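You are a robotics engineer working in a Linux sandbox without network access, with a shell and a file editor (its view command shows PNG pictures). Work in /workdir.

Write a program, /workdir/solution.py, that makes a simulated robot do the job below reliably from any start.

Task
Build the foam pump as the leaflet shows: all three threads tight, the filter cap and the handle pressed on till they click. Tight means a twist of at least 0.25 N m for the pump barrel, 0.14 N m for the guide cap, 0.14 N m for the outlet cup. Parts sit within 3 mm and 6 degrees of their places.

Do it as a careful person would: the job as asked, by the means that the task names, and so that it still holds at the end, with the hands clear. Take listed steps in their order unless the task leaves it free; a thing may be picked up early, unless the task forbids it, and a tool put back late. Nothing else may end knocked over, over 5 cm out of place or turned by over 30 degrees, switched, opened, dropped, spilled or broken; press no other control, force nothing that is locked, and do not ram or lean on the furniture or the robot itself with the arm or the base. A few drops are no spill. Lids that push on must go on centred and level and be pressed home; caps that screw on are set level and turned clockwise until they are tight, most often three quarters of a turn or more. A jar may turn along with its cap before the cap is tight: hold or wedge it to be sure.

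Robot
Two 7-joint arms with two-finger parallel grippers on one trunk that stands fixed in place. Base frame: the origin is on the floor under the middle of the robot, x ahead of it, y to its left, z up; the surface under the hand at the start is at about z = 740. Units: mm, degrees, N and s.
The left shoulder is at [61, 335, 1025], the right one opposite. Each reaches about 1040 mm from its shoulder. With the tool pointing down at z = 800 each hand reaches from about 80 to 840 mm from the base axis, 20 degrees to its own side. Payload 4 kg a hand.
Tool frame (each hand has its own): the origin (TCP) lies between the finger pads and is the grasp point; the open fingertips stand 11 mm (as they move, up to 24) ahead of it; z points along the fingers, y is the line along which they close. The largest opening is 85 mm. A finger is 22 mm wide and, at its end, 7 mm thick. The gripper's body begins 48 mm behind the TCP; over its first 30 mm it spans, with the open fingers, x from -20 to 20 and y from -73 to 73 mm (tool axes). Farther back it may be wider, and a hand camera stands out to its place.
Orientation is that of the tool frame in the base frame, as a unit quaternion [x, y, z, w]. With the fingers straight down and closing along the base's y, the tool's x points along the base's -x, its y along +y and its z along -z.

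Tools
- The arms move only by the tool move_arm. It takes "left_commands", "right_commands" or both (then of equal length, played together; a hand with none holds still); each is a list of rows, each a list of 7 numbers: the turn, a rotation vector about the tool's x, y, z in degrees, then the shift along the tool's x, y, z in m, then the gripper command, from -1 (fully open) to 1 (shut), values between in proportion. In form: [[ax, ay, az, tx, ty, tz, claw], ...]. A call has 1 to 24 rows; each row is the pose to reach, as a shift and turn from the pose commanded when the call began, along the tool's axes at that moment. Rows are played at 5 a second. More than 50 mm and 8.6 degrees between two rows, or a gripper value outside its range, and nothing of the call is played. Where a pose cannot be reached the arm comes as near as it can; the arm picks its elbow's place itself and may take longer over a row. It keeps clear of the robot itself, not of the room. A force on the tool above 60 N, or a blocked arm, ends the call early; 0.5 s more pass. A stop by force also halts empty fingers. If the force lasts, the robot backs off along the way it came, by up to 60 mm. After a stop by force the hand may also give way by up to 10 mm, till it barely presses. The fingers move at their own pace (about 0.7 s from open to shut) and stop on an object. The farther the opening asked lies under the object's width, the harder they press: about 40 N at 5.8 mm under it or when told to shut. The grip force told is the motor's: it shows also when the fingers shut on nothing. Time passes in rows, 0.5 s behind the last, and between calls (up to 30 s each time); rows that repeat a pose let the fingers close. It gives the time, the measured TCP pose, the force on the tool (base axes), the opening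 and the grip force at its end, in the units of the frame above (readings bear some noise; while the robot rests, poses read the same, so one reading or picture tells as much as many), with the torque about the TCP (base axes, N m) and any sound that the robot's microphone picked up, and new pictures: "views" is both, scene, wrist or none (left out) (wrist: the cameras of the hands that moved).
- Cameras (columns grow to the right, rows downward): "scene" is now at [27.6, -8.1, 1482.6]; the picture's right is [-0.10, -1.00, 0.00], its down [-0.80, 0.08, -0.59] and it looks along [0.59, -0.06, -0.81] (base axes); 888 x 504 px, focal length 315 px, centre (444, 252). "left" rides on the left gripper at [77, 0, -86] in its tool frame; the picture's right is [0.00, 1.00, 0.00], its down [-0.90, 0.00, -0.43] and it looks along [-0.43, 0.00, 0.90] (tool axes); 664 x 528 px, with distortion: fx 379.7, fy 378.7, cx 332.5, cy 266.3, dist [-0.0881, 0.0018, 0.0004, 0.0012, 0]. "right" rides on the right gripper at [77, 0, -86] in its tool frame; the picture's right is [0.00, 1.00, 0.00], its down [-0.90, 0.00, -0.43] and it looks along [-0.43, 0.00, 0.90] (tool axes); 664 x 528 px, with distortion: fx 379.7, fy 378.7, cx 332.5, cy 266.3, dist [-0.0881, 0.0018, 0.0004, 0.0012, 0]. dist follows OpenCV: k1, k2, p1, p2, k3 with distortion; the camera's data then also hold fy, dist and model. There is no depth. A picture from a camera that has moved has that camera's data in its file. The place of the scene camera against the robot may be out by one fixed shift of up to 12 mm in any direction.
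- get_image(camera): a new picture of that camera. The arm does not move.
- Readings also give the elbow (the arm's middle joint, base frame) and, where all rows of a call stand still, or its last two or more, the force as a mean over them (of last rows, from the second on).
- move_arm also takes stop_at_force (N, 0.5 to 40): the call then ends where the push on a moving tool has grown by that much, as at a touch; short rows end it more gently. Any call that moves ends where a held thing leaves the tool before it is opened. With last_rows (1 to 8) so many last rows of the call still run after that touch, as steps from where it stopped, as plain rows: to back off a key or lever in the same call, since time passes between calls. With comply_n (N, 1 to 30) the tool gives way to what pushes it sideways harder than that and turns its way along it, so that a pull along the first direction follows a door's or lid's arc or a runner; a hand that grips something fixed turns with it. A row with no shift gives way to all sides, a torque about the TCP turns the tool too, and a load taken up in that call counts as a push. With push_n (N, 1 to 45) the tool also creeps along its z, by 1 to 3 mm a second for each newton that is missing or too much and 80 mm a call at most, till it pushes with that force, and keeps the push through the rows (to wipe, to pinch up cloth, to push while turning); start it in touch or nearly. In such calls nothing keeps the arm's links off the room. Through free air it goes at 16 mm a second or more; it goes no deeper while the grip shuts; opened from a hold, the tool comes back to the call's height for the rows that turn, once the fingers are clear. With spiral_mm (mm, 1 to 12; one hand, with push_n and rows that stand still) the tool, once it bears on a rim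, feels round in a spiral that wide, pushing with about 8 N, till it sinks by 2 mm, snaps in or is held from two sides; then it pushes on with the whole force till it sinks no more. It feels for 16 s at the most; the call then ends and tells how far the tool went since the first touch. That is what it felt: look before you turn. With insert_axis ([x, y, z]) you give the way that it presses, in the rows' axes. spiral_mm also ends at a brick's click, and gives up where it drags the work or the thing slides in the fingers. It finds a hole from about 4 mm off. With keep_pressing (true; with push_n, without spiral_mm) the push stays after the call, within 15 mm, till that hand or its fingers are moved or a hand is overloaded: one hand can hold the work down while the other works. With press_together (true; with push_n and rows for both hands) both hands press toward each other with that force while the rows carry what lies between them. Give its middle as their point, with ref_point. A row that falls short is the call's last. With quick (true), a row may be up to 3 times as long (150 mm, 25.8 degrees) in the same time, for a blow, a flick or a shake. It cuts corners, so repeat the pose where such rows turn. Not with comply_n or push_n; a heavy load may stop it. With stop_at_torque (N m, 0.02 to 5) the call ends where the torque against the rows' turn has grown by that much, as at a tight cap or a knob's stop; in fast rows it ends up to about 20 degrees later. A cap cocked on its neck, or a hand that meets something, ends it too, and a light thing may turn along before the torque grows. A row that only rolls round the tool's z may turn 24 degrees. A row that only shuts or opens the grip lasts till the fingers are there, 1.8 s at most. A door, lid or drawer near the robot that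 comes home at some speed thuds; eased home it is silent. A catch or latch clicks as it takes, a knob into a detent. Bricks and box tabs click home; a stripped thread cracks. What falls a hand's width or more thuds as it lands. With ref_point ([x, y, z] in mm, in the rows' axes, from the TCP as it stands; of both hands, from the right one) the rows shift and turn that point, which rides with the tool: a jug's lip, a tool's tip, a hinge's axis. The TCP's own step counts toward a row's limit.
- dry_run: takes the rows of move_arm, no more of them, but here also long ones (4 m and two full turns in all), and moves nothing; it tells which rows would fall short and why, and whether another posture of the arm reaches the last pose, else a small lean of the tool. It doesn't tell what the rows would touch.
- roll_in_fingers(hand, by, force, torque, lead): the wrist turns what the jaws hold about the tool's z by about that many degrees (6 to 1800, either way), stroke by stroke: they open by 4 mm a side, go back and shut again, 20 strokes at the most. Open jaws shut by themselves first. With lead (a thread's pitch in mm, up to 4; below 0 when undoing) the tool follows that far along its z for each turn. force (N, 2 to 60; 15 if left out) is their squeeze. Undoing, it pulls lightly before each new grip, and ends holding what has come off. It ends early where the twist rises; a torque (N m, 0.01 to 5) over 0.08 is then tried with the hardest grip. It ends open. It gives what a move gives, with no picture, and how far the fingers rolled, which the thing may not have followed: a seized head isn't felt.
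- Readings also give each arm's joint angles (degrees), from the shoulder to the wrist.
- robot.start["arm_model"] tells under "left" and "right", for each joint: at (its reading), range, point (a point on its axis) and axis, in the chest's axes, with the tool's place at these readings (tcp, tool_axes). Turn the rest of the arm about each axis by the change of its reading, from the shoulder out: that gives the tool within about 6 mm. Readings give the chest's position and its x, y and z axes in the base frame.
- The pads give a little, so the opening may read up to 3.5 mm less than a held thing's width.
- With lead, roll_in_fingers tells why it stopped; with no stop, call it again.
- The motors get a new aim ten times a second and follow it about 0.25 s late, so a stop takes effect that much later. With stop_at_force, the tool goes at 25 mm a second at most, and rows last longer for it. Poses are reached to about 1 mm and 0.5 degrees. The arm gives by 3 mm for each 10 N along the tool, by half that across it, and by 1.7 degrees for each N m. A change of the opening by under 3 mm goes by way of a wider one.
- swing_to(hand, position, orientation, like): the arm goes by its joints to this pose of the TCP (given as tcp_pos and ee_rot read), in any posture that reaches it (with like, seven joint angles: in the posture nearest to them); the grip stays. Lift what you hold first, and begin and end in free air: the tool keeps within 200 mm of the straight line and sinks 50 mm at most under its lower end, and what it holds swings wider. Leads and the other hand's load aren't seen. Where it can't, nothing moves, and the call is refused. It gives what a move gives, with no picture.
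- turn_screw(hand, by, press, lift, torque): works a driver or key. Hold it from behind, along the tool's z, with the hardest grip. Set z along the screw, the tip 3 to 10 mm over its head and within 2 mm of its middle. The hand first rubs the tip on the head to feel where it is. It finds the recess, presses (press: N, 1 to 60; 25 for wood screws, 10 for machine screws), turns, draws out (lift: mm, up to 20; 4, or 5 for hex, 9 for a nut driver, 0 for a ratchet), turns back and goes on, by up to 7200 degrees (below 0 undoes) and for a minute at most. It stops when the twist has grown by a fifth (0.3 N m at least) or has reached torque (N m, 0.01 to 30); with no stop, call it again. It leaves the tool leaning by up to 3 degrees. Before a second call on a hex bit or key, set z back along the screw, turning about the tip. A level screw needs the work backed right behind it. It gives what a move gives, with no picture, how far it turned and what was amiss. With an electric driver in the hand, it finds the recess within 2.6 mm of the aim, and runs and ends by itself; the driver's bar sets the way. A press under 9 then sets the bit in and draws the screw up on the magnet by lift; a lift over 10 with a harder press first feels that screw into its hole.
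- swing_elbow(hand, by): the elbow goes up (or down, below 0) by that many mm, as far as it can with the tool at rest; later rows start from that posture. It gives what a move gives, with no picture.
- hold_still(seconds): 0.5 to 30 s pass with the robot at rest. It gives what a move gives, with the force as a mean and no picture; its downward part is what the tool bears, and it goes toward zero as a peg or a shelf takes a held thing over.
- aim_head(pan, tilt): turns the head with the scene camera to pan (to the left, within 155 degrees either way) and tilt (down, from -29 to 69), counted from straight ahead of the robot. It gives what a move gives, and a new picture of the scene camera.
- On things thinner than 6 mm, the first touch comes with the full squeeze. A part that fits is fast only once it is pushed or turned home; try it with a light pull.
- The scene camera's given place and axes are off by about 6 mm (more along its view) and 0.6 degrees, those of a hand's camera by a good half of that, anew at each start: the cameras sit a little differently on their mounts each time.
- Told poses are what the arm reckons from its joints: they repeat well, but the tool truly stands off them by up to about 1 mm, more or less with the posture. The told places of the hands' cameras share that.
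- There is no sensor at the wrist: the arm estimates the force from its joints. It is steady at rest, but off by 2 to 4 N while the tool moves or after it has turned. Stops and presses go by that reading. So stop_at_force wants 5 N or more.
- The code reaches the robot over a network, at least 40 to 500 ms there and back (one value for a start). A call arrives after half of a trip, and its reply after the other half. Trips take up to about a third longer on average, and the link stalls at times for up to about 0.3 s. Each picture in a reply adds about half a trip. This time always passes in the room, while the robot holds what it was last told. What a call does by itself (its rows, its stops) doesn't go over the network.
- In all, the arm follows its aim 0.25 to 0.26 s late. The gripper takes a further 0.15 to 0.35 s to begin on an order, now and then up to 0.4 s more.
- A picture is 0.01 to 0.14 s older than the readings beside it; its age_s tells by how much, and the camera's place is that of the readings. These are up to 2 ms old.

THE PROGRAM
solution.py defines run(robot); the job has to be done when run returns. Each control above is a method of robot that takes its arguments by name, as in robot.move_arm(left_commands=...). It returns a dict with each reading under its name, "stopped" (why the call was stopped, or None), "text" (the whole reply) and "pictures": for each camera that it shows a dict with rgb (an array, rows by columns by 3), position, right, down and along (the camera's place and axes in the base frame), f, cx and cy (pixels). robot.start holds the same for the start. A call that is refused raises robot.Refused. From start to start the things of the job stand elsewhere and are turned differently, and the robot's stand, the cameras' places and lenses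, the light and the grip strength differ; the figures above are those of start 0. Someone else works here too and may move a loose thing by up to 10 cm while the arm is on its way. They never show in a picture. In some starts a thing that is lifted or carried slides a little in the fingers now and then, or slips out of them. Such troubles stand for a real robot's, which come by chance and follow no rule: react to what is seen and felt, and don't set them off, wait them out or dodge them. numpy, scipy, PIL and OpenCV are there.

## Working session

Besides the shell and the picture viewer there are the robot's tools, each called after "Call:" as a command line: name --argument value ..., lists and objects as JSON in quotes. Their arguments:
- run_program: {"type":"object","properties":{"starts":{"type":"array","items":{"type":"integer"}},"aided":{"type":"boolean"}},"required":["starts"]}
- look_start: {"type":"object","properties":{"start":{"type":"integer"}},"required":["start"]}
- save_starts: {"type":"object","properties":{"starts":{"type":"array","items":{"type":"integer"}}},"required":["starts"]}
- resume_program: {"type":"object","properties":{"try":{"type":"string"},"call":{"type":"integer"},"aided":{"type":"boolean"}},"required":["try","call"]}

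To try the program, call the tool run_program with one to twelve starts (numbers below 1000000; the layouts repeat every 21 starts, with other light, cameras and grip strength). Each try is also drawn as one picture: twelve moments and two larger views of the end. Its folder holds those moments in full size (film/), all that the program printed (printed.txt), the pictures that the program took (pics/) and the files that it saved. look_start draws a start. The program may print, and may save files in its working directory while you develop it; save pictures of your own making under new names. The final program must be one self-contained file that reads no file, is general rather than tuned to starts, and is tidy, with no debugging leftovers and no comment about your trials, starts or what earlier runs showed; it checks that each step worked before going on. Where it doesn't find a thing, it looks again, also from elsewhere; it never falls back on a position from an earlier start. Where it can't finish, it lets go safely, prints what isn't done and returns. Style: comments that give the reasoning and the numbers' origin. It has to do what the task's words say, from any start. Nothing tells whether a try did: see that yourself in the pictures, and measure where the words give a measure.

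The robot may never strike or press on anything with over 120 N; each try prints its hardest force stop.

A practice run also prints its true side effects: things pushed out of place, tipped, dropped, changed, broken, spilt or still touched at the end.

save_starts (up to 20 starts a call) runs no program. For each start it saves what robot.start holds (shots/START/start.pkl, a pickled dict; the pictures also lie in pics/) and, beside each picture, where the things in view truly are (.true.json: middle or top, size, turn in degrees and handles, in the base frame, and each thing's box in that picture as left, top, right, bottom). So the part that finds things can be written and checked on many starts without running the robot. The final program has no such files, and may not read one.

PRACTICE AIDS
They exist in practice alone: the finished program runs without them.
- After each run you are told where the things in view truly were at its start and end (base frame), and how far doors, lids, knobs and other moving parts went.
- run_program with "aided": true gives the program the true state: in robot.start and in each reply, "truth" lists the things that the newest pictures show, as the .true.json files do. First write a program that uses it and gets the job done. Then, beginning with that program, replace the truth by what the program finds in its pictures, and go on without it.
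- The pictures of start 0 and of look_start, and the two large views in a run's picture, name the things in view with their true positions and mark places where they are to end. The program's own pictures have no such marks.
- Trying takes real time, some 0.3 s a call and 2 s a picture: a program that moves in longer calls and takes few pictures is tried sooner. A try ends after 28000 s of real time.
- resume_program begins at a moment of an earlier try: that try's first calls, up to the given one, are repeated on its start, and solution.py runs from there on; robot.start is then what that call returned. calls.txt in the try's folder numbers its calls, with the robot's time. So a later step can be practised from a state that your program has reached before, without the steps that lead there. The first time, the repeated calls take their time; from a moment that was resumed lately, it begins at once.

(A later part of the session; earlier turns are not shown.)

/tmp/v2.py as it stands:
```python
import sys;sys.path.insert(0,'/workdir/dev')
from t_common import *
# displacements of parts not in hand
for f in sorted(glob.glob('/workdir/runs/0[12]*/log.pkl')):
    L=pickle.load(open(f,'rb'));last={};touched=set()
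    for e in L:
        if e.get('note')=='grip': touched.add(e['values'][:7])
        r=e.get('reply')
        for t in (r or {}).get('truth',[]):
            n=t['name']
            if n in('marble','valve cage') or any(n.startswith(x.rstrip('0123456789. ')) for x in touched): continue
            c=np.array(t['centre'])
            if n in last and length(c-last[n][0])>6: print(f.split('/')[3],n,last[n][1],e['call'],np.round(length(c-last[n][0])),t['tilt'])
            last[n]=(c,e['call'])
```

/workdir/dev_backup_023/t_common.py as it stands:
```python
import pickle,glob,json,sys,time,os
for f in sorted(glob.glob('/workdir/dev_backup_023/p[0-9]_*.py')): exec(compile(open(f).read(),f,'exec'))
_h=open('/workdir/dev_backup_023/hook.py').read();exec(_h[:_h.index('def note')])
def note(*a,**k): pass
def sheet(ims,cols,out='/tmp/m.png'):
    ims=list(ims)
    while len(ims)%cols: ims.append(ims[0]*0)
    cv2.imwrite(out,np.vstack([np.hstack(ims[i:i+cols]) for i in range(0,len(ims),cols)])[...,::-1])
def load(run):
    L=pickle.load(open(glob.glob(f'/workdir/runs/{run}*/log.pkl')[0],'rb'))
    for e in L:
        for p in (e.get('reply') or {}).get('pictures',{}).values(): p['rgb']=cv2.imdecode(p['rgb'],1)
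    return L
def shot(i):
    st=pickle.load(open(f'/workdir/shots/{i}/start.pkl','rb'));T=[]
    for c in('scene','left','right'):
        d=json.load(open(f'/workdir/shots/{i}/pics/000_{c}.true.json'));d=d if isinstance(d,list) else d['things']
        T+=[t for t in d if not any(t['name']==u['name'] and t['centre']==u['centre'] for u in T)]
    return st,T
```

```bash
cd /workdir/dev; cat p7_steps.py
```

```text
# ----------------------------------------------------------------------------------- the job

class Job(Planner):
    def vantage(self, arm, tool, solid):
        """From where to look at what the tool is to take: the fingertips 20 mm over its top, and
        the camera nearly above it, so that a doubt about the height hardly moves it sideways."""
        arm.opening = OPEN
        rise = max(top(solid) + 20 - lowest_corner(tool, OPEN), 45)
        return self.above(arm, shifted(tool, UP * rise - 30 * tool[:3, 0] * (1, 1, 0)))

    def pick(self, part, plan, aside):
        """Look at a part from near by, and grip it. Returns the plan as it is after that look."""
        kind, arm, before = part.kind, plan.arm, part.at
        self.travel(arm, self.vantage(arm, plan.tool, part.solid()))
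        view = arm.look()
        if not self.measure(part, view):
            part.lose(part.at[:3, 3])
            raise Trouble("it is not where it was")
        for other in self.missed(view, part):
            other.lose(other.at[:3, 3])
            raise Trouble(f"the {other.kind.name} near it has been moved")
        if length((part.at - before)[:3, 3]) > 2:
            plan = self.plan(part, [arm], aside)
        else:
            plan = plan._replace(tool=part.at @ inverse(before) @ plan.tool)
        note("plan", kind.name, arm.name, arm.angles(plan.tool), plan.room, plan.yaw, plan.foot, plan.lie)
        arm.opening = kind.width + plan.room
        over = shifted(plan.tool, way_out(plan.tool) * (top(part.solid()) + 4 - lowest_corner(plan.tool, kind.width)))
        self.travel(arm, over)
        arm.settle(arm.within_reach(over))
        if not arm.play(arm.between(arm.aim, plan.tool) + [plan.tool], stop_at_force=9):
            arm.glide(arm.within_reach(over))
            part.lose(part.at[:3, 3], fell=True)
            raise Trouble("the fingers met something")
        arm.settle(plan.tool)
        # 9 mm under its width is past the full squeeze.
        arm.grip(max(kind.width - 9, 0))
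        note("grip", kind.name, arm.width, arm.reply[arm.name + "_gripper_force"], arm.reply[arm.name + "_wrist_force"])
        if abs(arm.width - kind.width + 1) > 3.5:
            arm.grip(kind.width + plan.room)
            arm.glide(arm.within_reach(over))
            part.lose(part.at[:3, 3], fell=True)
            raise Trouble("the fingers did not close on it")
        # The pads centre it and lay its axis between them.
        hold = inverse(arm.at) @ part.at
        lie = np.degrees(np.arctan2(hold[0, 2], hold[2, 2]))
        arm.hold = pose(carry(hold, UP * kind.grip) * (1, 0, 1), turn(0, lie)) @ pose(-UP * kind.grip)
        arm.held, part.seated, part.mistaken = part, False, []
        for each in self.arms:
            each.snapped = False
        self.check_tall(view, part)
        return plan

    def measure_hold(self, arm, view):
        """See how the part sits in the fingers. The grip is known better than one picture can show
        it, so the part is taken to have slid only if that fits the picture clearly better. Only the
        seal, which is held at two points, always tilts a little."""
        kind = arm.held.kind
        grip = arm.at @ pose(carry(arm.hold, UP * kind.grip))
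        solid = placed(kind.solid, inverse(grip) @ arm.at @ arm.hold)
        firm, fit = refine([view], solid, grip, [0.3, 0.3, 0.5, 0, 3 if kind is SEAL else 0.2, 0])
        frames = [grip @ pose(rotation=turn(0, tilt)) for tilt in steps(0 if kind is MARBLE else 21, 3)]
        slid, _ = best_frame([view], solid, frames, grid(14, 0.8, grip[:3, 0], grip[:3, 2]))
        slid, better = refine([view], solid, slid, [2, 0.3, 2, 0, 2, 0])
        frame = slid if better > fit + 0.08 else firm
        note("hold", kind.name, inverse(grip) @ firm, inverse(grip) @ slid, better, arm=arm, at=frame @ solid[0][1], fit=fit, view=view, solid=placed(solid, frame))
        arm.hold = inverse(arm.at) @ frame @ solid[0][1]

    def check_base(self, arm, view, others):
        """Place the base from this view, or else look for it."""
        if not self.measure_base(view, others):
            if not self.look_round(self.sight_base, self.base[:3, 3], [arm] if arm.held else self.arms):
                raise Trouble("the base is nowhere to be seen")
            raise Trouble("the base is not where it was")

    def insert(self, arm, part, yaw, offset):
        """Take the held part into its seat, aiming off by offset in the tool's axes, and let it go."""
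        kind = part.kind
        # The hand stops a little beyond the seat, so that the load does not hide it from the camera.
        tool = tool_for(part.seat(self.base)[:3, 3], yaw, 0, arm.hold)
        beyond = -(kind.shape.radius + 20) * unit(tool[:3, 0] * (1, 1, 0))
        self.travel(arm, self.above(arm, shifted(tool, beyond + UP * (part.rise + 14))))
        view = arm.look()
        self.measure_hold(arm, view)
        self.check_base(arm, view, arm.load())
        yaw = self.yaw_at(arm, part, arm.hold, yaw)
        if yaw is None:
            raise Trouble("it cannot be taken to its seat as it is held")
        tool = tool_for(part.seat(self.base)[:3, 3], yaw, 0, arm.hold) @ pose((*offset, 0))
        # Where the fingers cannot follow it down, it is let go just over the rim.
        short = max(self.table + part.rim + 1.2 - lowest_corner(tool, kind.width), 0)
        entry = shifted(tool, UP * max(part.rise + 4, short))
        self.travel(arm, entry)
        arm.settle(entry)
        bottom = shifted(tool, UP * (short or -1.5))
        arm.feel_down(bottom)
        note("insert", kind.name, short, (arm.at - tool)[:3, 3], arm.reply[arm.name + "_wrist_force"], arm.reply.get("heard"), arm=arm)
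        if (arm.at - tool)[2, 3] > max(short, part.slack) + 3.5:
            arm.glide(shifted(arm.aim, UP * (entry - arm.aim)[2, 3]))
            raise Trouble("it does not go in")
        self.let_go(arm, 12)
        part.at, part.seated, part.fell = shifted(part.seat(self.base), UP * part.slack), True, False

    def let_go(self, arm, room):
        width, arm.held = arm.held.kind.width, None
        arm.grip(width + room)

    def set_down(self, arm, part, foot, yaw, lie):
        """Put the held part on the table, having looked how it sits in the fingers."""
        tool = tool_for(foot, yaw, lie, arm.hold)
        self.travel(arm, self.above(arm, shifted(tool, 20 * UP)))
        self.measure_hold(arm, arm.look())
        tool = tool_for(foot, yaw, lie, arm.hold)
        self.travel(arm, shifted(tool, 8 * UP))
        arm.feel_down(shifted(tool, -UP))
        part.at = pose(foot, turn(yaw, lie))
        self.let_go(arm, ROOM)
        self.rise(arm, part)
        # On its side it may roll, and one that fell may be turned otherwise than it seemed.
        if lie or part.fell:
            part.lose(foot, fell=True)

    def rise(self, arm, part):
        """Draw the open fingers straight up off a part."""
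        arm.glide(shifted(arm.aim, UP * max(top(part.solid()) + 10 - lowest_corner(arm.aim, arm.opening), 5)))

    def move(self, part, aside=False):
        """Take a part to its seat, or to a free place from where that can be done."""
        plan = self.plan(part, self.arms, aside)
        try:
            plan = self.pick(part, plan, aside)
            if plan.foot is None:
                self.fit(plan.arm, part, plan.yaw)
            else:
                self.set_down(plan.arm, part, plan.foot, plan.yaw, plan.lie)
        except Trouble:
            part.failed.append(plan)
            raise

    def fit(self, arm, part, yaw):
        """Insert the held part. The closest fits leave 0.5 mm, about the error of a look, so if it does
        not go in after a second look either, the aim goes round."""
        for offset in ((0, 0), (0, 0), (-0.9, 0), (0.9, 0), (0, -0.9), (0, 0.9)):
            try:
                self.insert(arm, part, yaw, offset)
                return self.rise(arm, part)
            except Trouble as trouble:
                if arm.held is None:
                    if part.at is None and length((arm.at - part.seat(self.base))[:2, 3]) < 70:
                        part.try_seat(self.base)
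                    raise
                print(f"{part.kind.name}: {trouble}")
        raise Trouble("it is put down for a new grip")

    def put_away(self, arm):
        """Stand the held part on a free spot, or else put it back as it was."""
        part, near = arm.held, arm.angles(arm.at)[0]
        for place in self.free_spots(part, part.kind.shape.radius + 45)[:60]:
            yaw = self.yaw_at(arm, part, arm.hold, near, place)
            if yaw is not None:
                return self.set_down(arm, part, place, yaw, 0)
        yaw = heading(part.at[:3, 2]) if askew(part.at) else near
        sense = 1 if arm.reaches(tool_for(part.at[:3, 3], yaw, slant(part.at), arm.hold)) else -1
        self.set_down(arm, part, part.at[:3, 3], yaw + 90 * (1 - sense), sense * slant(part.at))

    def over_seat(self, part, height, wound=55, tilts=(0,)):
        """The nearer arm, and its pose with the fingers' ends at that height over a part's seat."""
        point = carry(part.seat(self.base), UP * height)
        arm = min(self.arms, key=lambda arm: length(arm.shoulder - point))
        tools = [pose(point, attitude(arm.bearing(point) + arm.side * wound, tilt)) for tilt in tilts]
        return arm, next((tool for tool in tools if arm.reaches(tool)), tools[-1])

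    def inspect(self, part):
        """Look at a part on its seat and place it. Returns how far its top is above where it belongs."""
        arm = min(self.arms, key=lambda arm: (arm in self.parked, length(arm.at[:3, 3] - part.at[:3, 3])))
        tool = pose(part.at[:3, 3], attitude(arm.angles(arm.aim)[0]))
        stack = [(shape, at) for shape, at in self.pump() if length((at - part.at)[:2, 3]) < 10 and shape is not PLATE]
        self.travel(arm, self.vantage(arm, tool, part.solid() + stack))
        view = arm.look()
        self.check_base(arm, view, part.solid())
        seat = part.seat(self.base)
        if not self.measure_seated(part, view):
            part.try_seat(self.base)
            if not self.locate(part):
                part.lose(seat[:3, 3])
            if not part.seated:
                raise Trouble("it does not sit in its seat")
        return top(part.solid()) - top(placed(part.kind.solid, seat))

    def press(self, part, wound):
        """Press a part down with the fingertips, a ring on both sides and anything else in its middle,
        and feel how high it then stands. A catch is pressed harder and harder till it clicks. The
        tool gives way sideways meanwhile, or it would shove the light base about."""
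        kind = part.kind
        arm, tips = self.over_seat(part, kind.shape.height, wound, tilts=(0, -10, -19))
        arm.opening = kind.width - 10 if kind in (SEAL, BUFFER) else 0
        tool = tips @ pose(-UP * finger_tip(arm.opening))
        over = shifted(tool, UP * (max(top(part.solid()), self.table + part.mouth) + 6 - tips[2, 3]))
        self.travel(arm, shifted(over, 6 * UP))
        arm.settle(arm.within_reach(over))
        arm.feel_down(shifted(tool, -4 * UP))
        note("tamp", kind.name, (arm.at - tool)[:3, 3], arm.reply[arm.name + "_wrist_force"], part=part)
        height, arm.snapped = (arm.at - tool)[2, 3], any(each.snapped for each in self.arms)
        # The thinnest part is 4.7 mm thick.
        empty = height < -2.5
        for push in (14, 20, 30) if part.clicks and not empty and height < part.slack + HOME else ():
            arm.play([arm.aim] * 10, push_n=push, comply_n=1.5, insert_axis=(-UP @ arm.aim[:3, :3]).tolist())
            note("press", push, (arm.at - tool)[:3, 3], arm.reply[arm.name + "_wrist_force"], arm.reply.get("heard"), part=part)
            if arm.snapped:
                break
        height = (arm.at - tool)[2, 3]
        arm.glide(shifted(arm.aim, UP * ((over - arm.aim)[2, 3] + 20)))
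        if empty:
            part.mistaken.append(tips[:3, 3])
            part.lose(tips[:3, 3], fell=True)
            raise Trouble("its seat feels empty")
        return height

    def screw(self, part, height):
        """Run a part that stands so much too high down its thread with a light twist, then tighten it."""
        kind = part.kind
        arm, tips = self.over_seat(part, kind.grip - kind.depth + (part.slack + np.clip(height, 0, part.slack)) / 2)
        tool = tips @ pose(-UP * finger_tip(kind.width))
        for other in self.parts:
            if other.at is not None and not other.seated and any(
                    gap(other.solid(), carry(sweep, hand_cloud(round(kind.width + ROOM)))) < 8
                    for sweep in turned(tool, range(0, 360, 15))):
                self.move(other, aside=True)
                raise Trouble(f"the {other.kind.name} stood where the hand has to turn")
        arm.opening = kind.width + ROOM
        over = shifted(tool, UP * (kind.shape.height - kind.grip + kind.depth + 4))
        self.travel(arm, over)
        arm.settle(arm.within_reach(over))
        if not arm.play(arm.between(arm.aim, tool) + [tool], stop_at_force=9):
            arm.glide(over)
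            raise Trouble("the fingers met something")

        def roll(by, torque):
            # The hand wanders by a millimetre or two in a call, so it is centred again for each.
            arm.settle(pose((*tool[:2, 3], arm.at[2, 3]), attitude(arm.angles(arm.at)[0])))
            rolled, stopped = arm.roll(by, torque)
            note("roll", kind.name, by, torque, rolled, stopped, (arm.at - tool)[:3, 3], part=part)
            return rolled, stopped

        try:
            # A call ends after about a minute, which is some 800 degrees.
            total = 0
            for _ in range(3):
                rolled, stopped = roll(1200, 0.1)
                total += rolled
                if stopped:
                    break
            else:
                part.seated = False
                raise Trouble("its thread does not take")
            if height - PITCH * total / 360 > HOME:
                roll(-total - 30, 0.3)
                raise Trouble("it jams on its thread and is turned back")
            # The wrist's reading of the twist is rough, so well over the least is asked. Weak fingers
            # may slip before that, or the base turn along: hence the short strokes, and a second aim.
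            if not any(roll(18, torque)[1] for torque in [part.twist + 0.14] * 2 + [part.twist + 0.07] * 2):
                raise Trouble("it does not get tight")
        finally:
            arm.grip(kind.width + ROOM)
            self.rise(arm, part)
            # Rolling may leave the wrist wound either way.
            self.unwind(arm)

    def fasten(self, part):
        """Make a seated part fast, and see that it is home. A thread must start level. Anything else
        that hangs on the way is helped down, if need be from a second side; the seal always, as that
        hardly shows on a flat ring. An empty seat can look full, so a part that fell is felt for too."""
        height = self.inspect(part)
        if part.twist and height < part.slack + HOME:
            self.screw(part, height)
            height = self.inspect(part)
        elif not part.twist and (part.clicks or part.kind is SEAL or part.fell or height > HOME):
            height = self.press(part, 55)
            if height > HOME:
                height = self.press(part, 145)
            self.inspect(part)
        if height > HOME:
            part.seated, part.fell = False, True
            raise Trouble(f"it stands {height:.0f} mm too high")
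        if part.clicks and not any(arm.snapped for arm in self.arms):
            raise Trouble("it does not click")
        part.at, part.fitted = part.seat(self.base), True

    def advance(self, part):
        """One more step with a part, from whatever state it is in."""
        for arm in self.arms:
            if arm.cramped:
                self.unwind(arm)
            if arm.held:
                self.put_away(arm)
        for other in self.parts:
            if other.at is None and (other is part or other.last is not None):
                found, other.last = self.find(other), None
                if other is part and not found:
                    part.mistaken = []
                    part.try_seat(self.base)
                    raise Trouble("it is nowhere on the table")
        if not part.seated:
            self.move(part)
        if part.seated:
            self.fasten(part)

    def build(self):
        self.survey()
        for part in self.parts:
            for _ in range(12):
                note("step", part.kind.name, job=self)
                try:
                    self.advance(part)
                except (Trouble, self.robot.Refused) as trouble:
                    print(f"{part.kind.name}: {trouble}")
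                if part.fitted:
                    break
            else:
                raise Trouble(f"the {part.kind.name} could not be fitted")

    def finish(self):
        """Put down what is held and take the hands away."""
        for arm in self.arms:
            try:
                if arm.held:
                    self.put_away(arm)
                if arm not in self.parked:
                    self.park(arm)
            except (Trouble, self.robot.Refused) as trouble:
                print(f"The {arm.name} hand stays where it is: {trouble}")


def run(robot):
    job = Job(robot)
    try:
        job.build()
    except (Trouble, robot.Refused) as trouble:
        print(f"Given up: {trouble}.")
    job.finish()
    missing = [part.kind.name for part in job.parts if not part.fitted]
    print("Not fitted: " + ", ".join(missing) if missing else "The pump is built.")
```

```bash
cd /workdir/dev; sort -k2 -n /tmp/mem.txt | tail -2; ls ../runs | tail -10; cat n1.py; python3 n1.py 025 | cut -c1-200 | head -150
```

```text
06:57:04 2544 338:python3.13 337:python3.13 334:python3.13
06:57:07 2567 338:python3.13 337:python3.13 334:python3.13
024_start90
024_start91
025_start92
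025_start93
025_start94
025_start95
025_start96
025_start97
025_start98
025_start99
# drops and what followed, condensed
import sys,glob,re
for f in sorted(sum([glob.glob(f'/workdir/runs/{a}*/notes.txt') for a in sys.argv[1:]],[])):
    print('==',f.split('/')[3]);prev=None;n=0
    for l in open(f):
        if 'DROP' in l or ('!!' in l and 'slipped out' not in l) or 'Traceback' in l:
            k=re.sub(r'^\[[^\]]*\] (!! )?','',l.strip())
            k=k if 'DROP' in l else k.split(': ',1)[-1]
            if k==prev: n+=1;continue
            print(f' x{n+1}' if n else '',end='');print('\n' if 'DROP' in l else ' |',re.match(r'\[(\d+)',l).group(1) if l[0]=='[' else '',k[:48],end='');prev=k;n=0
    print()
== 025_start92

 41 DROP marble at [628.8, -13.7, 823.6] | 50 it does not sit in its seat
 158 DROP filter cap at [643.2, 148.6, 824.8] | 166 it does not sit in its seat
 284 DROP pump barrel at [669.3, 243.5, 875.6]
 332 DROP piston at [663.7, 124.4, 983.3] | 364 the left arm did not get there: out of reach
 390 DROP guide cap at [646.5, 74.8, 956.2] | 398 it does not sit in its seat | 452 it does not go in x2 | 499 The pump is built.
== 025_start93

 53 DROP marble at [626.7, -35.7, 823.1] | 62 it does not sit in its seat | 108 the fingers did not close on it | 168 it is not where it was x2 | 224 the fingers did not close on it | 321 it is nowher
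== 025_start94

 55 DROP valve cage at [629.8, 64.5, 837.6] | 63 it does not sit in its seat | 72 no hand can get at it where it seems to be
 216 DROP barrel seal at [646.2, 73.8, 828.8] | 222 its seat feels empty
 261 DROP filter cap at [593.5, 110.7, 829.9] | 269 it does not sit in its seat
 336 DROP pump barrel at [659.0, 152.7, 891.1]
 474 DROP pump handle at [543.4, -140.6, 891.2] | 549 The pump is built.
== 025_start95

 111 DROP barrel seal at [619.2, -16.6, 824.1] | 129 the fingers did not close on it
 169 DROP filter cap at [642.6, -42.2, 826.8] | 177 it does not sit in its seat | 203 the right arm did not get there: out of reach x2
 398 DROP pump handle at [695.6, -282.7, 885.1] | 475 The pump is built.
== 025_start96

 23 DROP marble at [618.5, 30.8, 825.9] | 30 its seat feels empty
 215 DROP pump barrel at [727.3, 167.1, 968.5] | 325 the fingers did not close on it
 359 DROP pump handle at [628.5, -71.9, 940.1] | 435 The pump is built.
== 025_start97

 78 DROP valve cage at [699.0, 17.9, 829.2] | 87 it does not sit in its seat
 136 DROP barrel seal at [696.3, 74.4, 828.9] | 142 its seat feels empty | 150 no hand can get at it where it seems to be x10 | 231 the barrel seal could not be fitted. | 233 barrel seal, filter cap, 
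== 025_start98

 70 DROP valve cage at [681.6, 30.1, 835.0]
 143 DROP filter cap at [689.1, -135.6, 828.9]
 217 DROP pump barrel at [721.9, 30.2, 893.9]
 314 DROP rubber buffer at [701.5, -59.7, 932.9]
 348 DROP pump handle at [672.5, -255.1, 857.1] | 431 The pump is built.
== 025_start99

 25 DROP marble at [628.3, 13.7, 823.9] | 34 it does not sit in its seat | 68 the fingers met something
 102 DROP valve cage at [632.3, 15.1, 839.1] | 111 it does not sit in its seat
 146 DROP valve cage at [612.9, 89.1, 820.3]
 177 DROP air filter at [634.7, 60.0, 826.3] | 184 its seat feels empty
 424 DROP pump handle at [499.1, -213.5, 867.3] | 459 The pump is built.
```

```bash
cd /workdir/dev; cat lg.py v2.py; python3 n1.py 025_start93; grep -n "" ../runs/025_start93/notes.txt | sed -n 20,110p | cut -c1-220
```

```text
# usage: lg.py run from to : compact listing of calls
import sys,glob,pickle,numpy as np
np.set_printoptions(suppress=True,precision=1,linewidth=220)
L=pickle.load(open(glob.glob(f'/workdir/runs/{sys.argv[1]}*/log.pkl')[0],'rb'));a,b=int(sys.argv[2]),int(sys.argv[3]);prev=0
for e in L:
    if 'reply' in e:
        r=e['reply'];dt=r.get('clock',prev)-prev;prev=r.get('clock',prev)
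    if not a<=e['call']<=b: continue
    if 'note' in e: print('   #',e['note'],e['values'][:230]);continue
    kw=e['kw'];h=kw.get('hand') or ('left' if 'left_commands' in kw else 'right');rows=kw.get(h+'_commands')
    if h+'_tcp_pos' not in r: print(e['call'],e['name']);continue
    print(e['call'],e['name'][:4],h[0],f'{dt:.1f}s',f'{len(rows)}r {np.array(rows[-1][3:6])*1000}' if rows else '',{k:v for k,v in kw.items() if not k.endswith('commands') and k not in('hand','like','orientation')} or '',r[h+'_tcp_pos'],'w',r[h+'_grip_width'],'g',r[h+'_gripper_force'],'F',r[h+'_wrist_force'],r['stopped'] or '',r.get('heard') or '')
# crops of wrist pictures round a part's true place: v2.py run:call:name ...
from t_common import *
ims=[]
for a in sys.argv[1:]:
    run,call,name=a.split(':');L=load(run);call=int(call)
    e=[e for e in L if e['call']<=call and (e.get('reply') or {}).get('pictures',{}).keys()&{'left','right'}][-1];r=e['reply'];h=[k for k in r['pictures'] if k!='scene'][0];p=r['pictures'][h]
    v=View(p,told_pose(p));t=[t for t in r['truth'] if name in t['name']]
    if not t: ims.append(cv2.resize(p['rgb'],(320,320)));continue
    t=t[0];c=v.project(np.array([t['centre']],float))[0];s=320/(2*max(90/v.pixel_size(np.array(t['centre'])),60))
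    M=np.array([[s,0,160-s*c[0]],[0,s,160-s*c[1]]]);im=np.ascontiguousarray(cv2.warpAffine((255*(p['rgb']/255)**.7).astype(np.uint8),M,(320,320),flags=cv2.INTER_CUBIC)[::-1,::-1])
    cv2.putText(im,f"{run[-2:]}:{e['call']} z{t['centre'][2]:.0f} t{t['tilt']}",(3,16),0,.55,(255,255,0),2);ims.append(im)
sheet(ims,4)
== 025_start93

 53 DROP marble at [626.7, -35.7, 823.1] | 62 it does not sit in its seat | 108 the fingers did not close on it | 168 it is not where it was x2 | 224 the fingers did not close on it | 321 it is nowhere on the table | 330 it does not sit in its seat | 450 it is nowhere on the table | 459 it does not sit in its seat | 585 it is nowhere on the table | 594 it does not sit in its seat | 732 it is nowhere on the table | 741 it does not sit in its seat | 882 it is nowhere on the table | 882 the valve cage could not be fitted. | 883 valve cage, air filter, barrel seal, filter cap,
20:[24|84s] sight valve cage 0.36 [778.4 -60.4 740. ]y0 ERR [  60.4 -324.4   -0.3] z740 t0 y83
21:[27|93s] sight valve cage 0.29 [ 628.  -291.2  740. ]y0 ERR [ -90.  -555.2   -0.3] z740 t0 y83
22:[29|98s] sight valve cage 0.45 [ 558.4 -113.6  740. ]y0 ERR [-159.6 -377.6   -0.3] z740 t0 y83
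23:[31|104s] sight valve cage 0.46 [780.   47.6 740. ]y0 ERR [  62.  -216.4   -0.3] z740 t0 y83
24:[33|109s] sight valve cage 0.46 [780.   47.6 740. ]y0 ERR [  62.  -216.4   -0.3] z740 t0 y83
25:[36|119s] sight valve cage 0.43 [411.2 608.  740. ]y0 ERR [-335.8  296.    -0.3] z740 t0 y-23
26:[38|124s] sight valve cage 0.43 [411.2 608.  740. ]y0 ERR [-335.8  296.    -0.3] z740 t0 y-23
27:[40|130s] sight valve cage 0.43 [411.2 608.  740. ]y0 ERR [-335.8  296.    -0.3] z740 t0 y-23
28:[42|135s] sight valve cage 0.53 [667.2 602.8 740. ]y0 ERR [-79.8 290.8  -0.3] z740 t0 y-23
29:[42|135s] head [-20.3  12.1   7.3]y-0 fit=0.69
30:[42|135s] step marble
31:[44|142s] measure marble 0.83 [454.2 266.5 740. ]y0 fit=0.94 ERR [-0.8 -0.5 -0.3] z740 t0 y57
32:[44|142s] plan marble left [30.  0.  0.] 18 30 None 0
33:[50|151s] grip marble 16.00 19.30 [0.1 1.  1.9]
34:[51|151s] tall outlet cup [0.  0.7] [10.4  4.1] ERR [-2.6  1.2  0.5] z740 t0 y123
35:[51|151s] tall pump barrel [0.  0.9] [10.4  4.1] ERR [3.1 0.7 0.7] z740 t0 y139
36:[51|151s] tall piston [0.  0.8] [10.4  3.2] ERR [-1.9  1.8 -0.5] z740 t0 y146
37:[53] DROP marble at [626.7, -35.7, 823.1]
38:[53|157s] !! marble: it slipped out of the fingers
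39:[53|157s] step marble
40:[55|160s] base [604.1 -50.2 740. ]y-90 fit=0.80
41:[55|160s] seated marble 0.21 [ 0.2 -0.1 -0.9]y-0 fit=0.49 ERR [110.  -76.4  34.8] z740 t0 y-81
42:[62|180s] fallen marble 0.35 [607.6 -47.4 776.6]y142 fit=0.35 ERR [113.6 -73.4  36.3] z740 t0 y-81
43:[62|180s] !! marble: it does not sit in its seat
44:[62|180s] step marble
45:[65|189s] sight marble 0.63 [632.6 -18.2 757. ]y0 ERR [138.6 -44.2  16.7] z740 t0 y-81
46:[71|204s] fallen marble 0.31 [634.1 -18.9 756.9]y-10 fit=0.31 ERR [140.1 -44.9  16.6] z740 t0 y-81
47:[73|209s] sight marble 0.58 [ 675.  -288.2  740. ]y0 ERR [ 181.  -314.2   -0.3] z740 t0 y-81
48:[79|224s] fallen marble 0.38 [ 690.8 -305.1  770.4]y-161 fit=0.38 ERR [ 196.8 -331.1   30.1] z740 t0 y-81
49:[81|229s] sight marble 0.59 [ 691.4 -286.6  740. ]y0 ERR [ 197.4 -312.6   -0.3] z740 t0 y-81
50:[88|248s] fallen marble 0.43 [ 690.6 -302.4  770.4]y-85 fit=0.43 ERR [ 196.6 -328.4   30.1] z740 t0 y-81
51:[92|258s] sight marble 0.67 [756.6 315.8 740. ]y0 ERR [-33.4  -0.2  -0.3] z737 t154 y50
52:[98|274s] fallen marble 0.52 [739.4 312.  739.9]y-112 fit=0.52 ERR [245.4 286.   -0.4] z740 t0 y-81
53:[101|282s] measure marble 0.56 [752.2 309.8 739.9]y-112 fit=0.57 ERR [-37.8  -6.2  -0.4] z737 t154 y50
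54:[101|282s] plan marble left [150.   0.   0.] 18 150 None 0
55:[106|292s] grip marble 23.50 24.10 [-1.8  0.   1.7]
56:[108|294s] !! marble: the fingers did not close on it
57:[108|294s] step marble
58:[110|300s] sight marble 0.79 [789. 315. 740.]y0 ERR [-1.  -1.  -0.3] z737 t154 y50
59:[116|317s] fallen marble 0.69 [788.9 314.8 739.9]y157 fit=0.69 ERR [294.9 288.8  -0.4] z740 t0 y-81
60:[118|320s] measure marble 0.75 [789.2 315.9 739.9]y157 fit=0.81 ERR [-0.8 -0.1 -0.4] z737 t154 y50
61:[118|320s] plan marble left [210.  19.  -0.] 18 195 None 0
62:[121|326s] grip marble 16.00 16.70 [-0.2 -0.3  0.8]
63:[122|326s] tall outlet cup [0.  0.7] [10.4  3. ] ERR [-2.6  1.2  0.5] z740 t0 y123
64:[122|326s] tall pump barrel [0.8 0. ] [ 4.1 10. ] ERR [1.1 0.7 0.7] z740 t0 y139
65:[122|326s] tall piston [0.  0.8] [10.4  3.2] ERR [-1.9  1.8 -0.5] z740 t0 y146
66:[125|336s] hold marble [ 0.5 -0.1  0.3]y-0 [ 2.2  0.  -2.1]y-0 0.86 fit=0.76 ERR [ 1.1 -0.2  2.6] z796 t156 y37
67:[125|336s] base [604.7 -50.3 740. ]y-90 fit=0.80
68:[127|339s] insert marble 11.53 [-0.5 -0.2 10.7] [ 0.1 -0.1  0.6] None ERR [ 0.1 -0.4  2.4] z782 t156 y37
69:[131|345s] base [604.6 -50.4 740. ]y-90 fit=0.80
70:[131|345s] seated marble 0.71 [-0.2  0.4  1.9]y0 fit=0.95 ERR [-0.1 -0.2  1.7] z773 t121 y41
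71:[131|345s] step marble
72:[135|358s] measure marble 0.80 [493.3  26.6 740. ]y0 fit=0.92 ERR [-0.7  0.6 -0.3] z740 t0 y-81
73:[135|358s] plan marble right [-30.   0.   0.] 18 -30 None 0
74:[138|364s] grip marble 16.00 15.50 [ 0.1 -1.  -0.5]
75:[139|364s] tall outlet cup [0.  0.7] [10.4  4.5] ERR [-2.6  1.2  0.5] z740 t0 y123
76:[139|364s] tall pump barrel [0.  0.9] [10.4  2. ] ERR [0.1 0.7 0.7] z740 t0 y140
77:[139|364s] tall piston [0.  0.3] [10.4 10.4] ERR [-1.9  1.8 -0.5] z740 t0 y146
78:[141|370s] hold marble [-0.2 -0.1 -0.8]y-0 [ 0.1 -0.1 -1.2]y-0 0.91 fit=0.91 ERR [-0.9 -0.1  0.3] z800 t0 y-81
79:[141|370s] base [604.8 -49.6 740. ]y-90 fit=0.67
80:[143|374s] insert marble 8.59 [ 0.1 -0.1  9.1] [-0.2 -0.6 -0.2] None ERR [-0.2  0.3  0.8] z785 t0 y-81
81:[147|380s] base [604.6 -49.8 740. ]y-90 fit=0.69
82:[147|380s] seated marble 0.79 [-0.   0.   1.5]y-0 fit=0.71 ERR [-0.4  0.2  1.3] z773 t113 y-77
83:[147|380s] step valve cage
84:[150|390s] measure valve cage 0.84 [717.8 263.1 740. ]y0 fit=0.81 ERR [-0.2 -0.9 -0.3] z740 t0 y83
85:[150|390s] plan valve cage left [30.  0.  0.] 18 30 None 0
86:[157|400s] grip valve cage 23.50 21.00 [ 0.9 -0.4  1.8]
87:[158|400s] tall outlet cup [0.  0.7] [10.4  3. ] ERR [-2.6  1.2  0.5] z740 t0 y123
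88:[158|400s] tall pump barrel [0.7 0.1] [2.2 3. ] ERR [0.1 0.7 0.7] z740 t0 y140
89:[158|400s] tall piston [0.  0.8] [10.4  3.2] ERR [-1.9  1.8 -0.5] z740 t0 y146
90:[160|406s] hold valve cage [ 0.2 -0.   0. ]y0 [-8.6 -0.2  9.8]/14@180 0.60 fit=0.66 ERR [-0.6 -0.9  0.2] z806 t0 y83
91:[160|406s] base [604.4 -50.5 740. ]y-90 fit=0.71
92:[162|411s] insert valve cage 0.07 [ 0.5 -0.1  0.3] [-1.4  1.   2.3] None ERR [-1.1 -0.6 -0.2] z778 t0 y83
93:[166|417s] base [604.2 -50.7 740. ]y-90 fit=0.74
94:[166|417s] seated valve cage 0.68 [0.3 0.3 0.9]y-0 fit=0.78 ERR [-1.5 -1.   0.4] z778 t0 y83
95:[166|417s] step valve cage
96:[168|424s] measure valve cage 0.31 [675.4 605.2 740. ]y0 fit=0.35 ERR [ 69.4 655.2 -38.3] z778 t0 y83
97:[168|424s] !! valve cage: it is not where it was
98:[168|424s] step valve cage
99:[170|427s] sight valve cage 0.34 [995.2 606.4 740. ]y0 ERR [248.2 293.4  -0.3] z740 t0 y-23
100:[172|432s] sight valve cage 0.34 [995.2 606.4 740. ]y0 ERR [389.2 656.4 -38.3] z778 t0 y83
101:[174|438s] sight valve cage 0.34 [995.2 606.4 740. ]y0 ERR [248.2 293.4  -0.3] z740 t0 y-23
102:[177|448s] sight valve cage 0.30 [419.2 592.4 740. ]y0 ERR [-327.8  279.4   -0.3] z740 t0 y-23
103:[179|452s] sight valve cage 0.40 [427.2 593.6 740. ]y0 ERR [-319.8  280.6   -0.3] z740 t0 y-23
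104:[181|458s] sight valve cage 0.24 [815.6 610.4 740. ]y0 ERR [ 68.6 297.4  -0.3] z740 t0 y-23
105:[183|463s] sight valve cage 0.36 [779.2 -60.  740. ]y0 ERR [173.2 -10.  -38.3] z778 t0 y83
106:[186|472s] sight valve cage 0.27 [ 630.8 -291.2  740. ]y0 ERR [  24.8 -241.2  -38.3] z778 t0 y83
107:[188|478s] sight valve cage 0.41 [ 558.4 -114.   740. ]y0 ERR [-47.6 -64.  -38.3] z778 t0 y83
108:[190|484s] sight valve cage 0.33 [773.6  42.4 740. ]y0 ERR [167.6  92.4 -38.3] z778 t0 y83
109:[192|488s] sight valve cage 0.33 [773.6  42.4 740. ]y0 ERR [167.6  92.4 -38.3] z778 t0 y83
110:[195|498s] sight valve cage 0.47 [409.6 605.2 740. ]y0 ERR [-196.4  655.2  -38.3] z778 t0 y83
```

```bash
cd /workdir/dev; grep -n "" ../runs/025_start97/notes.txt | tail -50 | cut -c1-220
```

```text
104:[134|310s] tall piston [0.  0.8] [10.4  2. ] ERR [-1.3  0.2 -0.6] z740 t0 y-74
105:[136] DROP barrel seal at [696.3, 74.4, 828.9]
106:[136|316s] !! barrel seal: it slipped out of the fingers
107:[136|316s] step barrel seal
108:[138|319s] base [654.9  49.6 739.9]y-90 fit=0.66
109:[138|319s] seated barrel seal 0.63 [ 0.6 -0.6  1.7]y0 fit=0.64 ERR [-19.7 -67.1  -3.5] z751 t34 y-60
110:[141|327s] tamp barrel seal [ 0.2  0.  -4.4] [2.1 1.5 1.6] ERR [-19.7 -67.1  -3.5] z751 t34 y-60
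111:[142|328s] !! barrel seal: its seat feels empty
112:[142|328s] step barrel seal
113:[144|331s] sight barrel seal 0.65 [677.9 114.6 756.9]y0 ERR [  3.9  -1.4 -14.7] z751 t34 y-60
114:[150|346s] fallen barrel seal 0.66 [672.6 116.  772.3]/33@-32 fit=0.66 ERR [-0.3 -0.7  0.2] z751 t34 y-60
115:[150|346s] !! barrel seal: no hand can get at it where it seems to be
116:[150|346s] step barrel seal
117:[153|359s] sight barrel seal 0.69 [671.9 116.2 756.9]y0 ERR [ -2.1   0.2 -14.7] z751 t34 y-60
118:[159|373s] fallen barrel seal 0.66 [672.4 116.3 772.2]/33@-32 fit=0.66 ERR [-0.5 -0.3  0.2] z751 t34 y-60
119:[159|373s] !! barrel seal: no hand can get at it where it seems to be
120:[159|373s] step barrel seal
121:[162|386s] sight barrel seal 0.70 [671.9 116.2 756.9]y0 ERR [ -2.1   0.2 -14.7] z751 t34 y-60
122:[168|401s] fallen barrel seal 0.67 [672.3 116.4 772.2]/33@-32 fit=0.67 ERR [-0.7 -0.3  0.1] z751 t34 y-60
123:[168|401s] !! barrel seal: no hand can get at it where it seems to be
124:[168|401s] step barrel seal
125:[171|414s] sight barrel seal 0.70 [671.9 116.2 756.9]y0 ERR [ -2.1   0.2 -14.7] z751 t34 y-60
126:[177|428s] fallen barrel seal 0.66 [672.5 116.2 772.3]/33@-32 fit=0.66 ERR [-0.4 -0.5  0.2] z751 t34 y-60
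127:[177|428s] !! barrel seal: no hand can get at it where it seems to be
128:[177|428s] step barrel seal
129:[180|441s] sight barrel seal 0.70 [671.9 116.2 756.9]y0 ERR [ -2.1   0.2 -14.7] z751 t34 y-60
130:[186|456s] fallen barrel seal 0.65 [672.6 116.3 772.2]/33@-32 fit=0.65 ERR [-0.3 -0.4  0.2] z751 t34 y-60
131:[186|456s] !! barrel seal: no hand can get at it where it seems to be
132:[186|456s] step barrel seal
133:[189|469s] sight barrel seal 0.70 [673.1 116.2 756.9]y0 ERR [ -0.9   0.2 -14.7] z751 t34 y-60
134:[195|484s] fallen barrel seal 0.64 [672.4 116.5 772.4]/32@-31 fit=0.64 ERR [-0.5 -0.1  0.5] z751 t34 y-60
135:[195|484s] !! barrel seal: no hand can get at it where it seems to be
136:[195|484s] step barrel seal
137:[198|497s] sight barrel seal 0.69 [673.1 116.2 756.9]y0 ERR [ -0.9   0.2 -14.7] z751 t34 y-60
138:[204|512s] fallen barrel seal 0.66 [672.4 116.4 772.1]/33@-32 fit=0.66 ERR [-0.6 -0.3  0.1] z751 t34 y-60
139:[204|512s] !! barrel seal: no hand can get at it where it seems to be
140:[204|512s] step barrel seal
141:[207|525s] sight barrel seal 0.70 [671.9 116.2 756.9]y0 ERR [ -2.1   0.2 -14.7] z751 t34 y-60
142:[213|540s] fallen barrel seal 0.66 [672.6 116.  772.2]/33@-32 fit=0.66 ERR [-0.3 -0.7  0.1] z751 t34 y-60
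143:[213|540s] !! barrel seal: no hand can get at it where it seems to be
144:[213|540s] step barrel seal
145:[216|553s] sight barrel seal 0.70 [673.1 116.2 756.9]y0 ERR [ -0.9   0.2 -14.7] z751 t34 y-60
146:[222|568s] fallen barrel seal 0.65 [672.5 116.4 772.2]/32@-32 fit=0.65 ERR [-0.4 -0.3  0.2] z751 t34 y-60
147:[222|568s] !! barrel seal: no hand can get at it where it seems to be
148:[222|568s] step barrel seal
149:[225|580s] sight barrel seal 0.70 [671.9 116.2 756.9]y0 ERR [ -2.1   0.2 -14.7] z751 t34 y-60
150:[231|595s] fallen barrel seal 0.67 [672.3 116.5 772.3]/33@-32 fit=0.67 ERR [-0.6 -0.2  0.2] z751 t34 y-60
151:[231|595s] !! barrel seal: no hand can get at it where it seems to be
152:[231|595s] !! Given up: the barrel seal could not be fitted.
153:[233|606s] !! Not fitted: barrel seal, filter cap, outlet cup, pump barrel, piston, guide cap, rubber buffer, pump handle
```

```bash
cd /workdir/dev; sed -n 1,30p ../runs/025_start93/notes.txt | cut -c1-200; cat t_common.py; python3 v2.py 025_start93:14:cage 025_start93:16:cage 025_start93:18:cage 025_start93:20:cage 025_start93:33:cage 025_start93:36:cage 025_start93:101:cage 025_start93:150:cage
```

```text
[13|22s] leaflet 0.85 [829.  14. 740.]y4
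[13|22s] sight base 0.69 [603.2 -47.5 740. ]y-90
[15|36s] base [604.1 -49.2 740. ]y-90 fit=0.81
[15|36s] sight guide cap 0.81 [ 556.5 -450.   740. ]y0 ERR [-0.5  2.  -0. ] z740 t0 y-46
[15|36s] sight barrel seal 0.86 [603.9 233.4 758. ]y0 0.62 ERR [-0.1  0.4  0.4] z758 t0 y-100
[15|36s] sight pump barrel 0.73 [823.1 335.7 740. ]y0 ERR [3.1 0.7 0.7] z740 t0 y139
[15|36s] sight pump handle 0.85 [ 432.7 -458.1  740. ]y0 ERR [-0.3  0.9  0.5] z740 t0 y-26
[15|36s] sight filter cap 0.74 [ 441.3 -179.5  740. ]y0 ERR [-1.7  1.5  0. ] z740 t0 y29
[15|36s] sight outlet cup 0.68 [ 686.4 -302.8  740. ]y0 ERR [-2.6  1.2  0.5] z740 t0 y123
[15|36s] sight rubber buffer 0.82 [ 689.1 -209.3  740. ]y0 ERR [-0.9  1.7  0.4] z740 t0 y13
[15|36s] sight valve cage 0.70 [716.4 264.8 740. ]y0 ERR [-1.6  0.8 -0.3] z740 t0 y83
[15|36s] sight valve cage 0.28 [ 838.8 -158.8  740. ]y0 ERR [ 120.8 -422.8   -0.3] z740 t0 y83
[15|36s] sight marble 0.78 [454.2 268.2 740. ]y0 ERR [-0.8  1.2 -0.3] z740 t0 y57
[15|36s] sight marble 0.77 [494.2  27.  740. ]y0 ERR [ 0.2  1.  -0.3] z740 t0 y-81
[15|36s] sight piston 0.73 [720.1  -3.2 740. ]y0 ERR [-1.9  1.8 -0.5] z740 t0 y146
[15|36s] sight air filter 0.79 [ 605.6 -360.6  740. ]y0 ERR [-2.4  0.4  0.2] z740 t0 y119
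[18|69s] sight valve cage 0.47 [653.6 609.2 740. ]y0 ERR [-93.4 297.2  -0.3] z740 t0 y-23
[20|73s] sight valve cage 0.26 [825.6 610.4 740. ]y0 ERR [ 78.6 298.4  -0.3] z740 t0 y-23
[22|78s] sight valve cage 0.26 [825.6 610.4 740. ]y0 ERR [ 78.6 298.4  -0.3] z740 t0 y-23
[24|84s] sight valve cage 0.36 [778.4 -60.4 740. ]y0 ERR [  60.4 -324.4   -0.3] z740 t0 y83
[27|93s] sight valve cage 0.29 [ 628.  -291.2  740. ]y0 ERR [ -90.  -555.2   -0.3] z740 t0 y83
[29|98s] sight valve cage 0.45 [ 558.4 -113.6  740. ]y0 ERR [-159.6 -377.6   -0.3] z740 t0 y83
[31|104s] sight valve cage 0.46 [780.   47.6 740. ]y0 ERR [  62.  -216.4   -0.3] z740 t0 y83
[33|109s] sight valve cage 0.46 [780.   47.6 740. ]y0 ERR [  62.  -216.4   -0.3] z740 t0 y83
[36|119s] sight valve cage 0.43 [411.2 608.  740. ]y0 ERR [-335.8  296.    -0.3] z740 t0 y-23
[38|124s] sight valve cage 0.43 [411.2 608.  740. ]y0 ERR [-335.8  296.    -0.3] z740 t0 y-23
[40|130s] sight valve cage 0.43 [411.2 608.  740. ]y0 ERR [-335.8  296.    -0.3] z740 t0 y-23
[42|135s] sight valve cage 0.53 [667.2 602.8 740. ]y0 ERR [-79.8 290.8  -0.3] z740 t0 y-23
[42|135s] head [-20.3  12.1   7.3]y-0 fit=0.69
[42|135s] step marble
import pickle,glob,json,sys,time,os
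for f in sorted(glob.glob('/workdir/dev/p[0-9]_*.py')): exec(compile(open(f).read(),f,'exec'))
_h=open('/workdir/dev/hook.py').read();exec(_h[:_h.index('def note')])
def note(*a,**k): pass
def sheet(ims,cols,out='/tmp/m.png'):
    ims=list(ims)
    while len(ims)%cols: ims.append(ims[0]*0)
    cv2.imwrite(out,np.vstack([np.hstack(ims[i:i+cols]) for i in range(0,len(ims),cols)])[...,::-1])
def load(run):
    L=pickle.load(open(glob.glob(f'/workdir/runs/{run}*/log.pkl')[0],'rb'))
    for e in L:
        for p in (e.get('reply') or {}).get('pictures',{}).values(): p['rgb']=cv2.imdecode(p['rgb'],1)
    return L
def shot(i):
    st=pickle.load(open(f'/workdir/shots/{i}/start.pkl','rb'));T=[]
    for c in('scene','left','right'):
        d=json.load(open(f'/workdir/shots/{i}/pics/000_{c}.true.json'));d=d if isinstance(d,list) else d['things']
        T+=[t for t in d if not any(t['name']==u['name'] and t['centre']==u['centre'] for u in T)]
    return st,T
```

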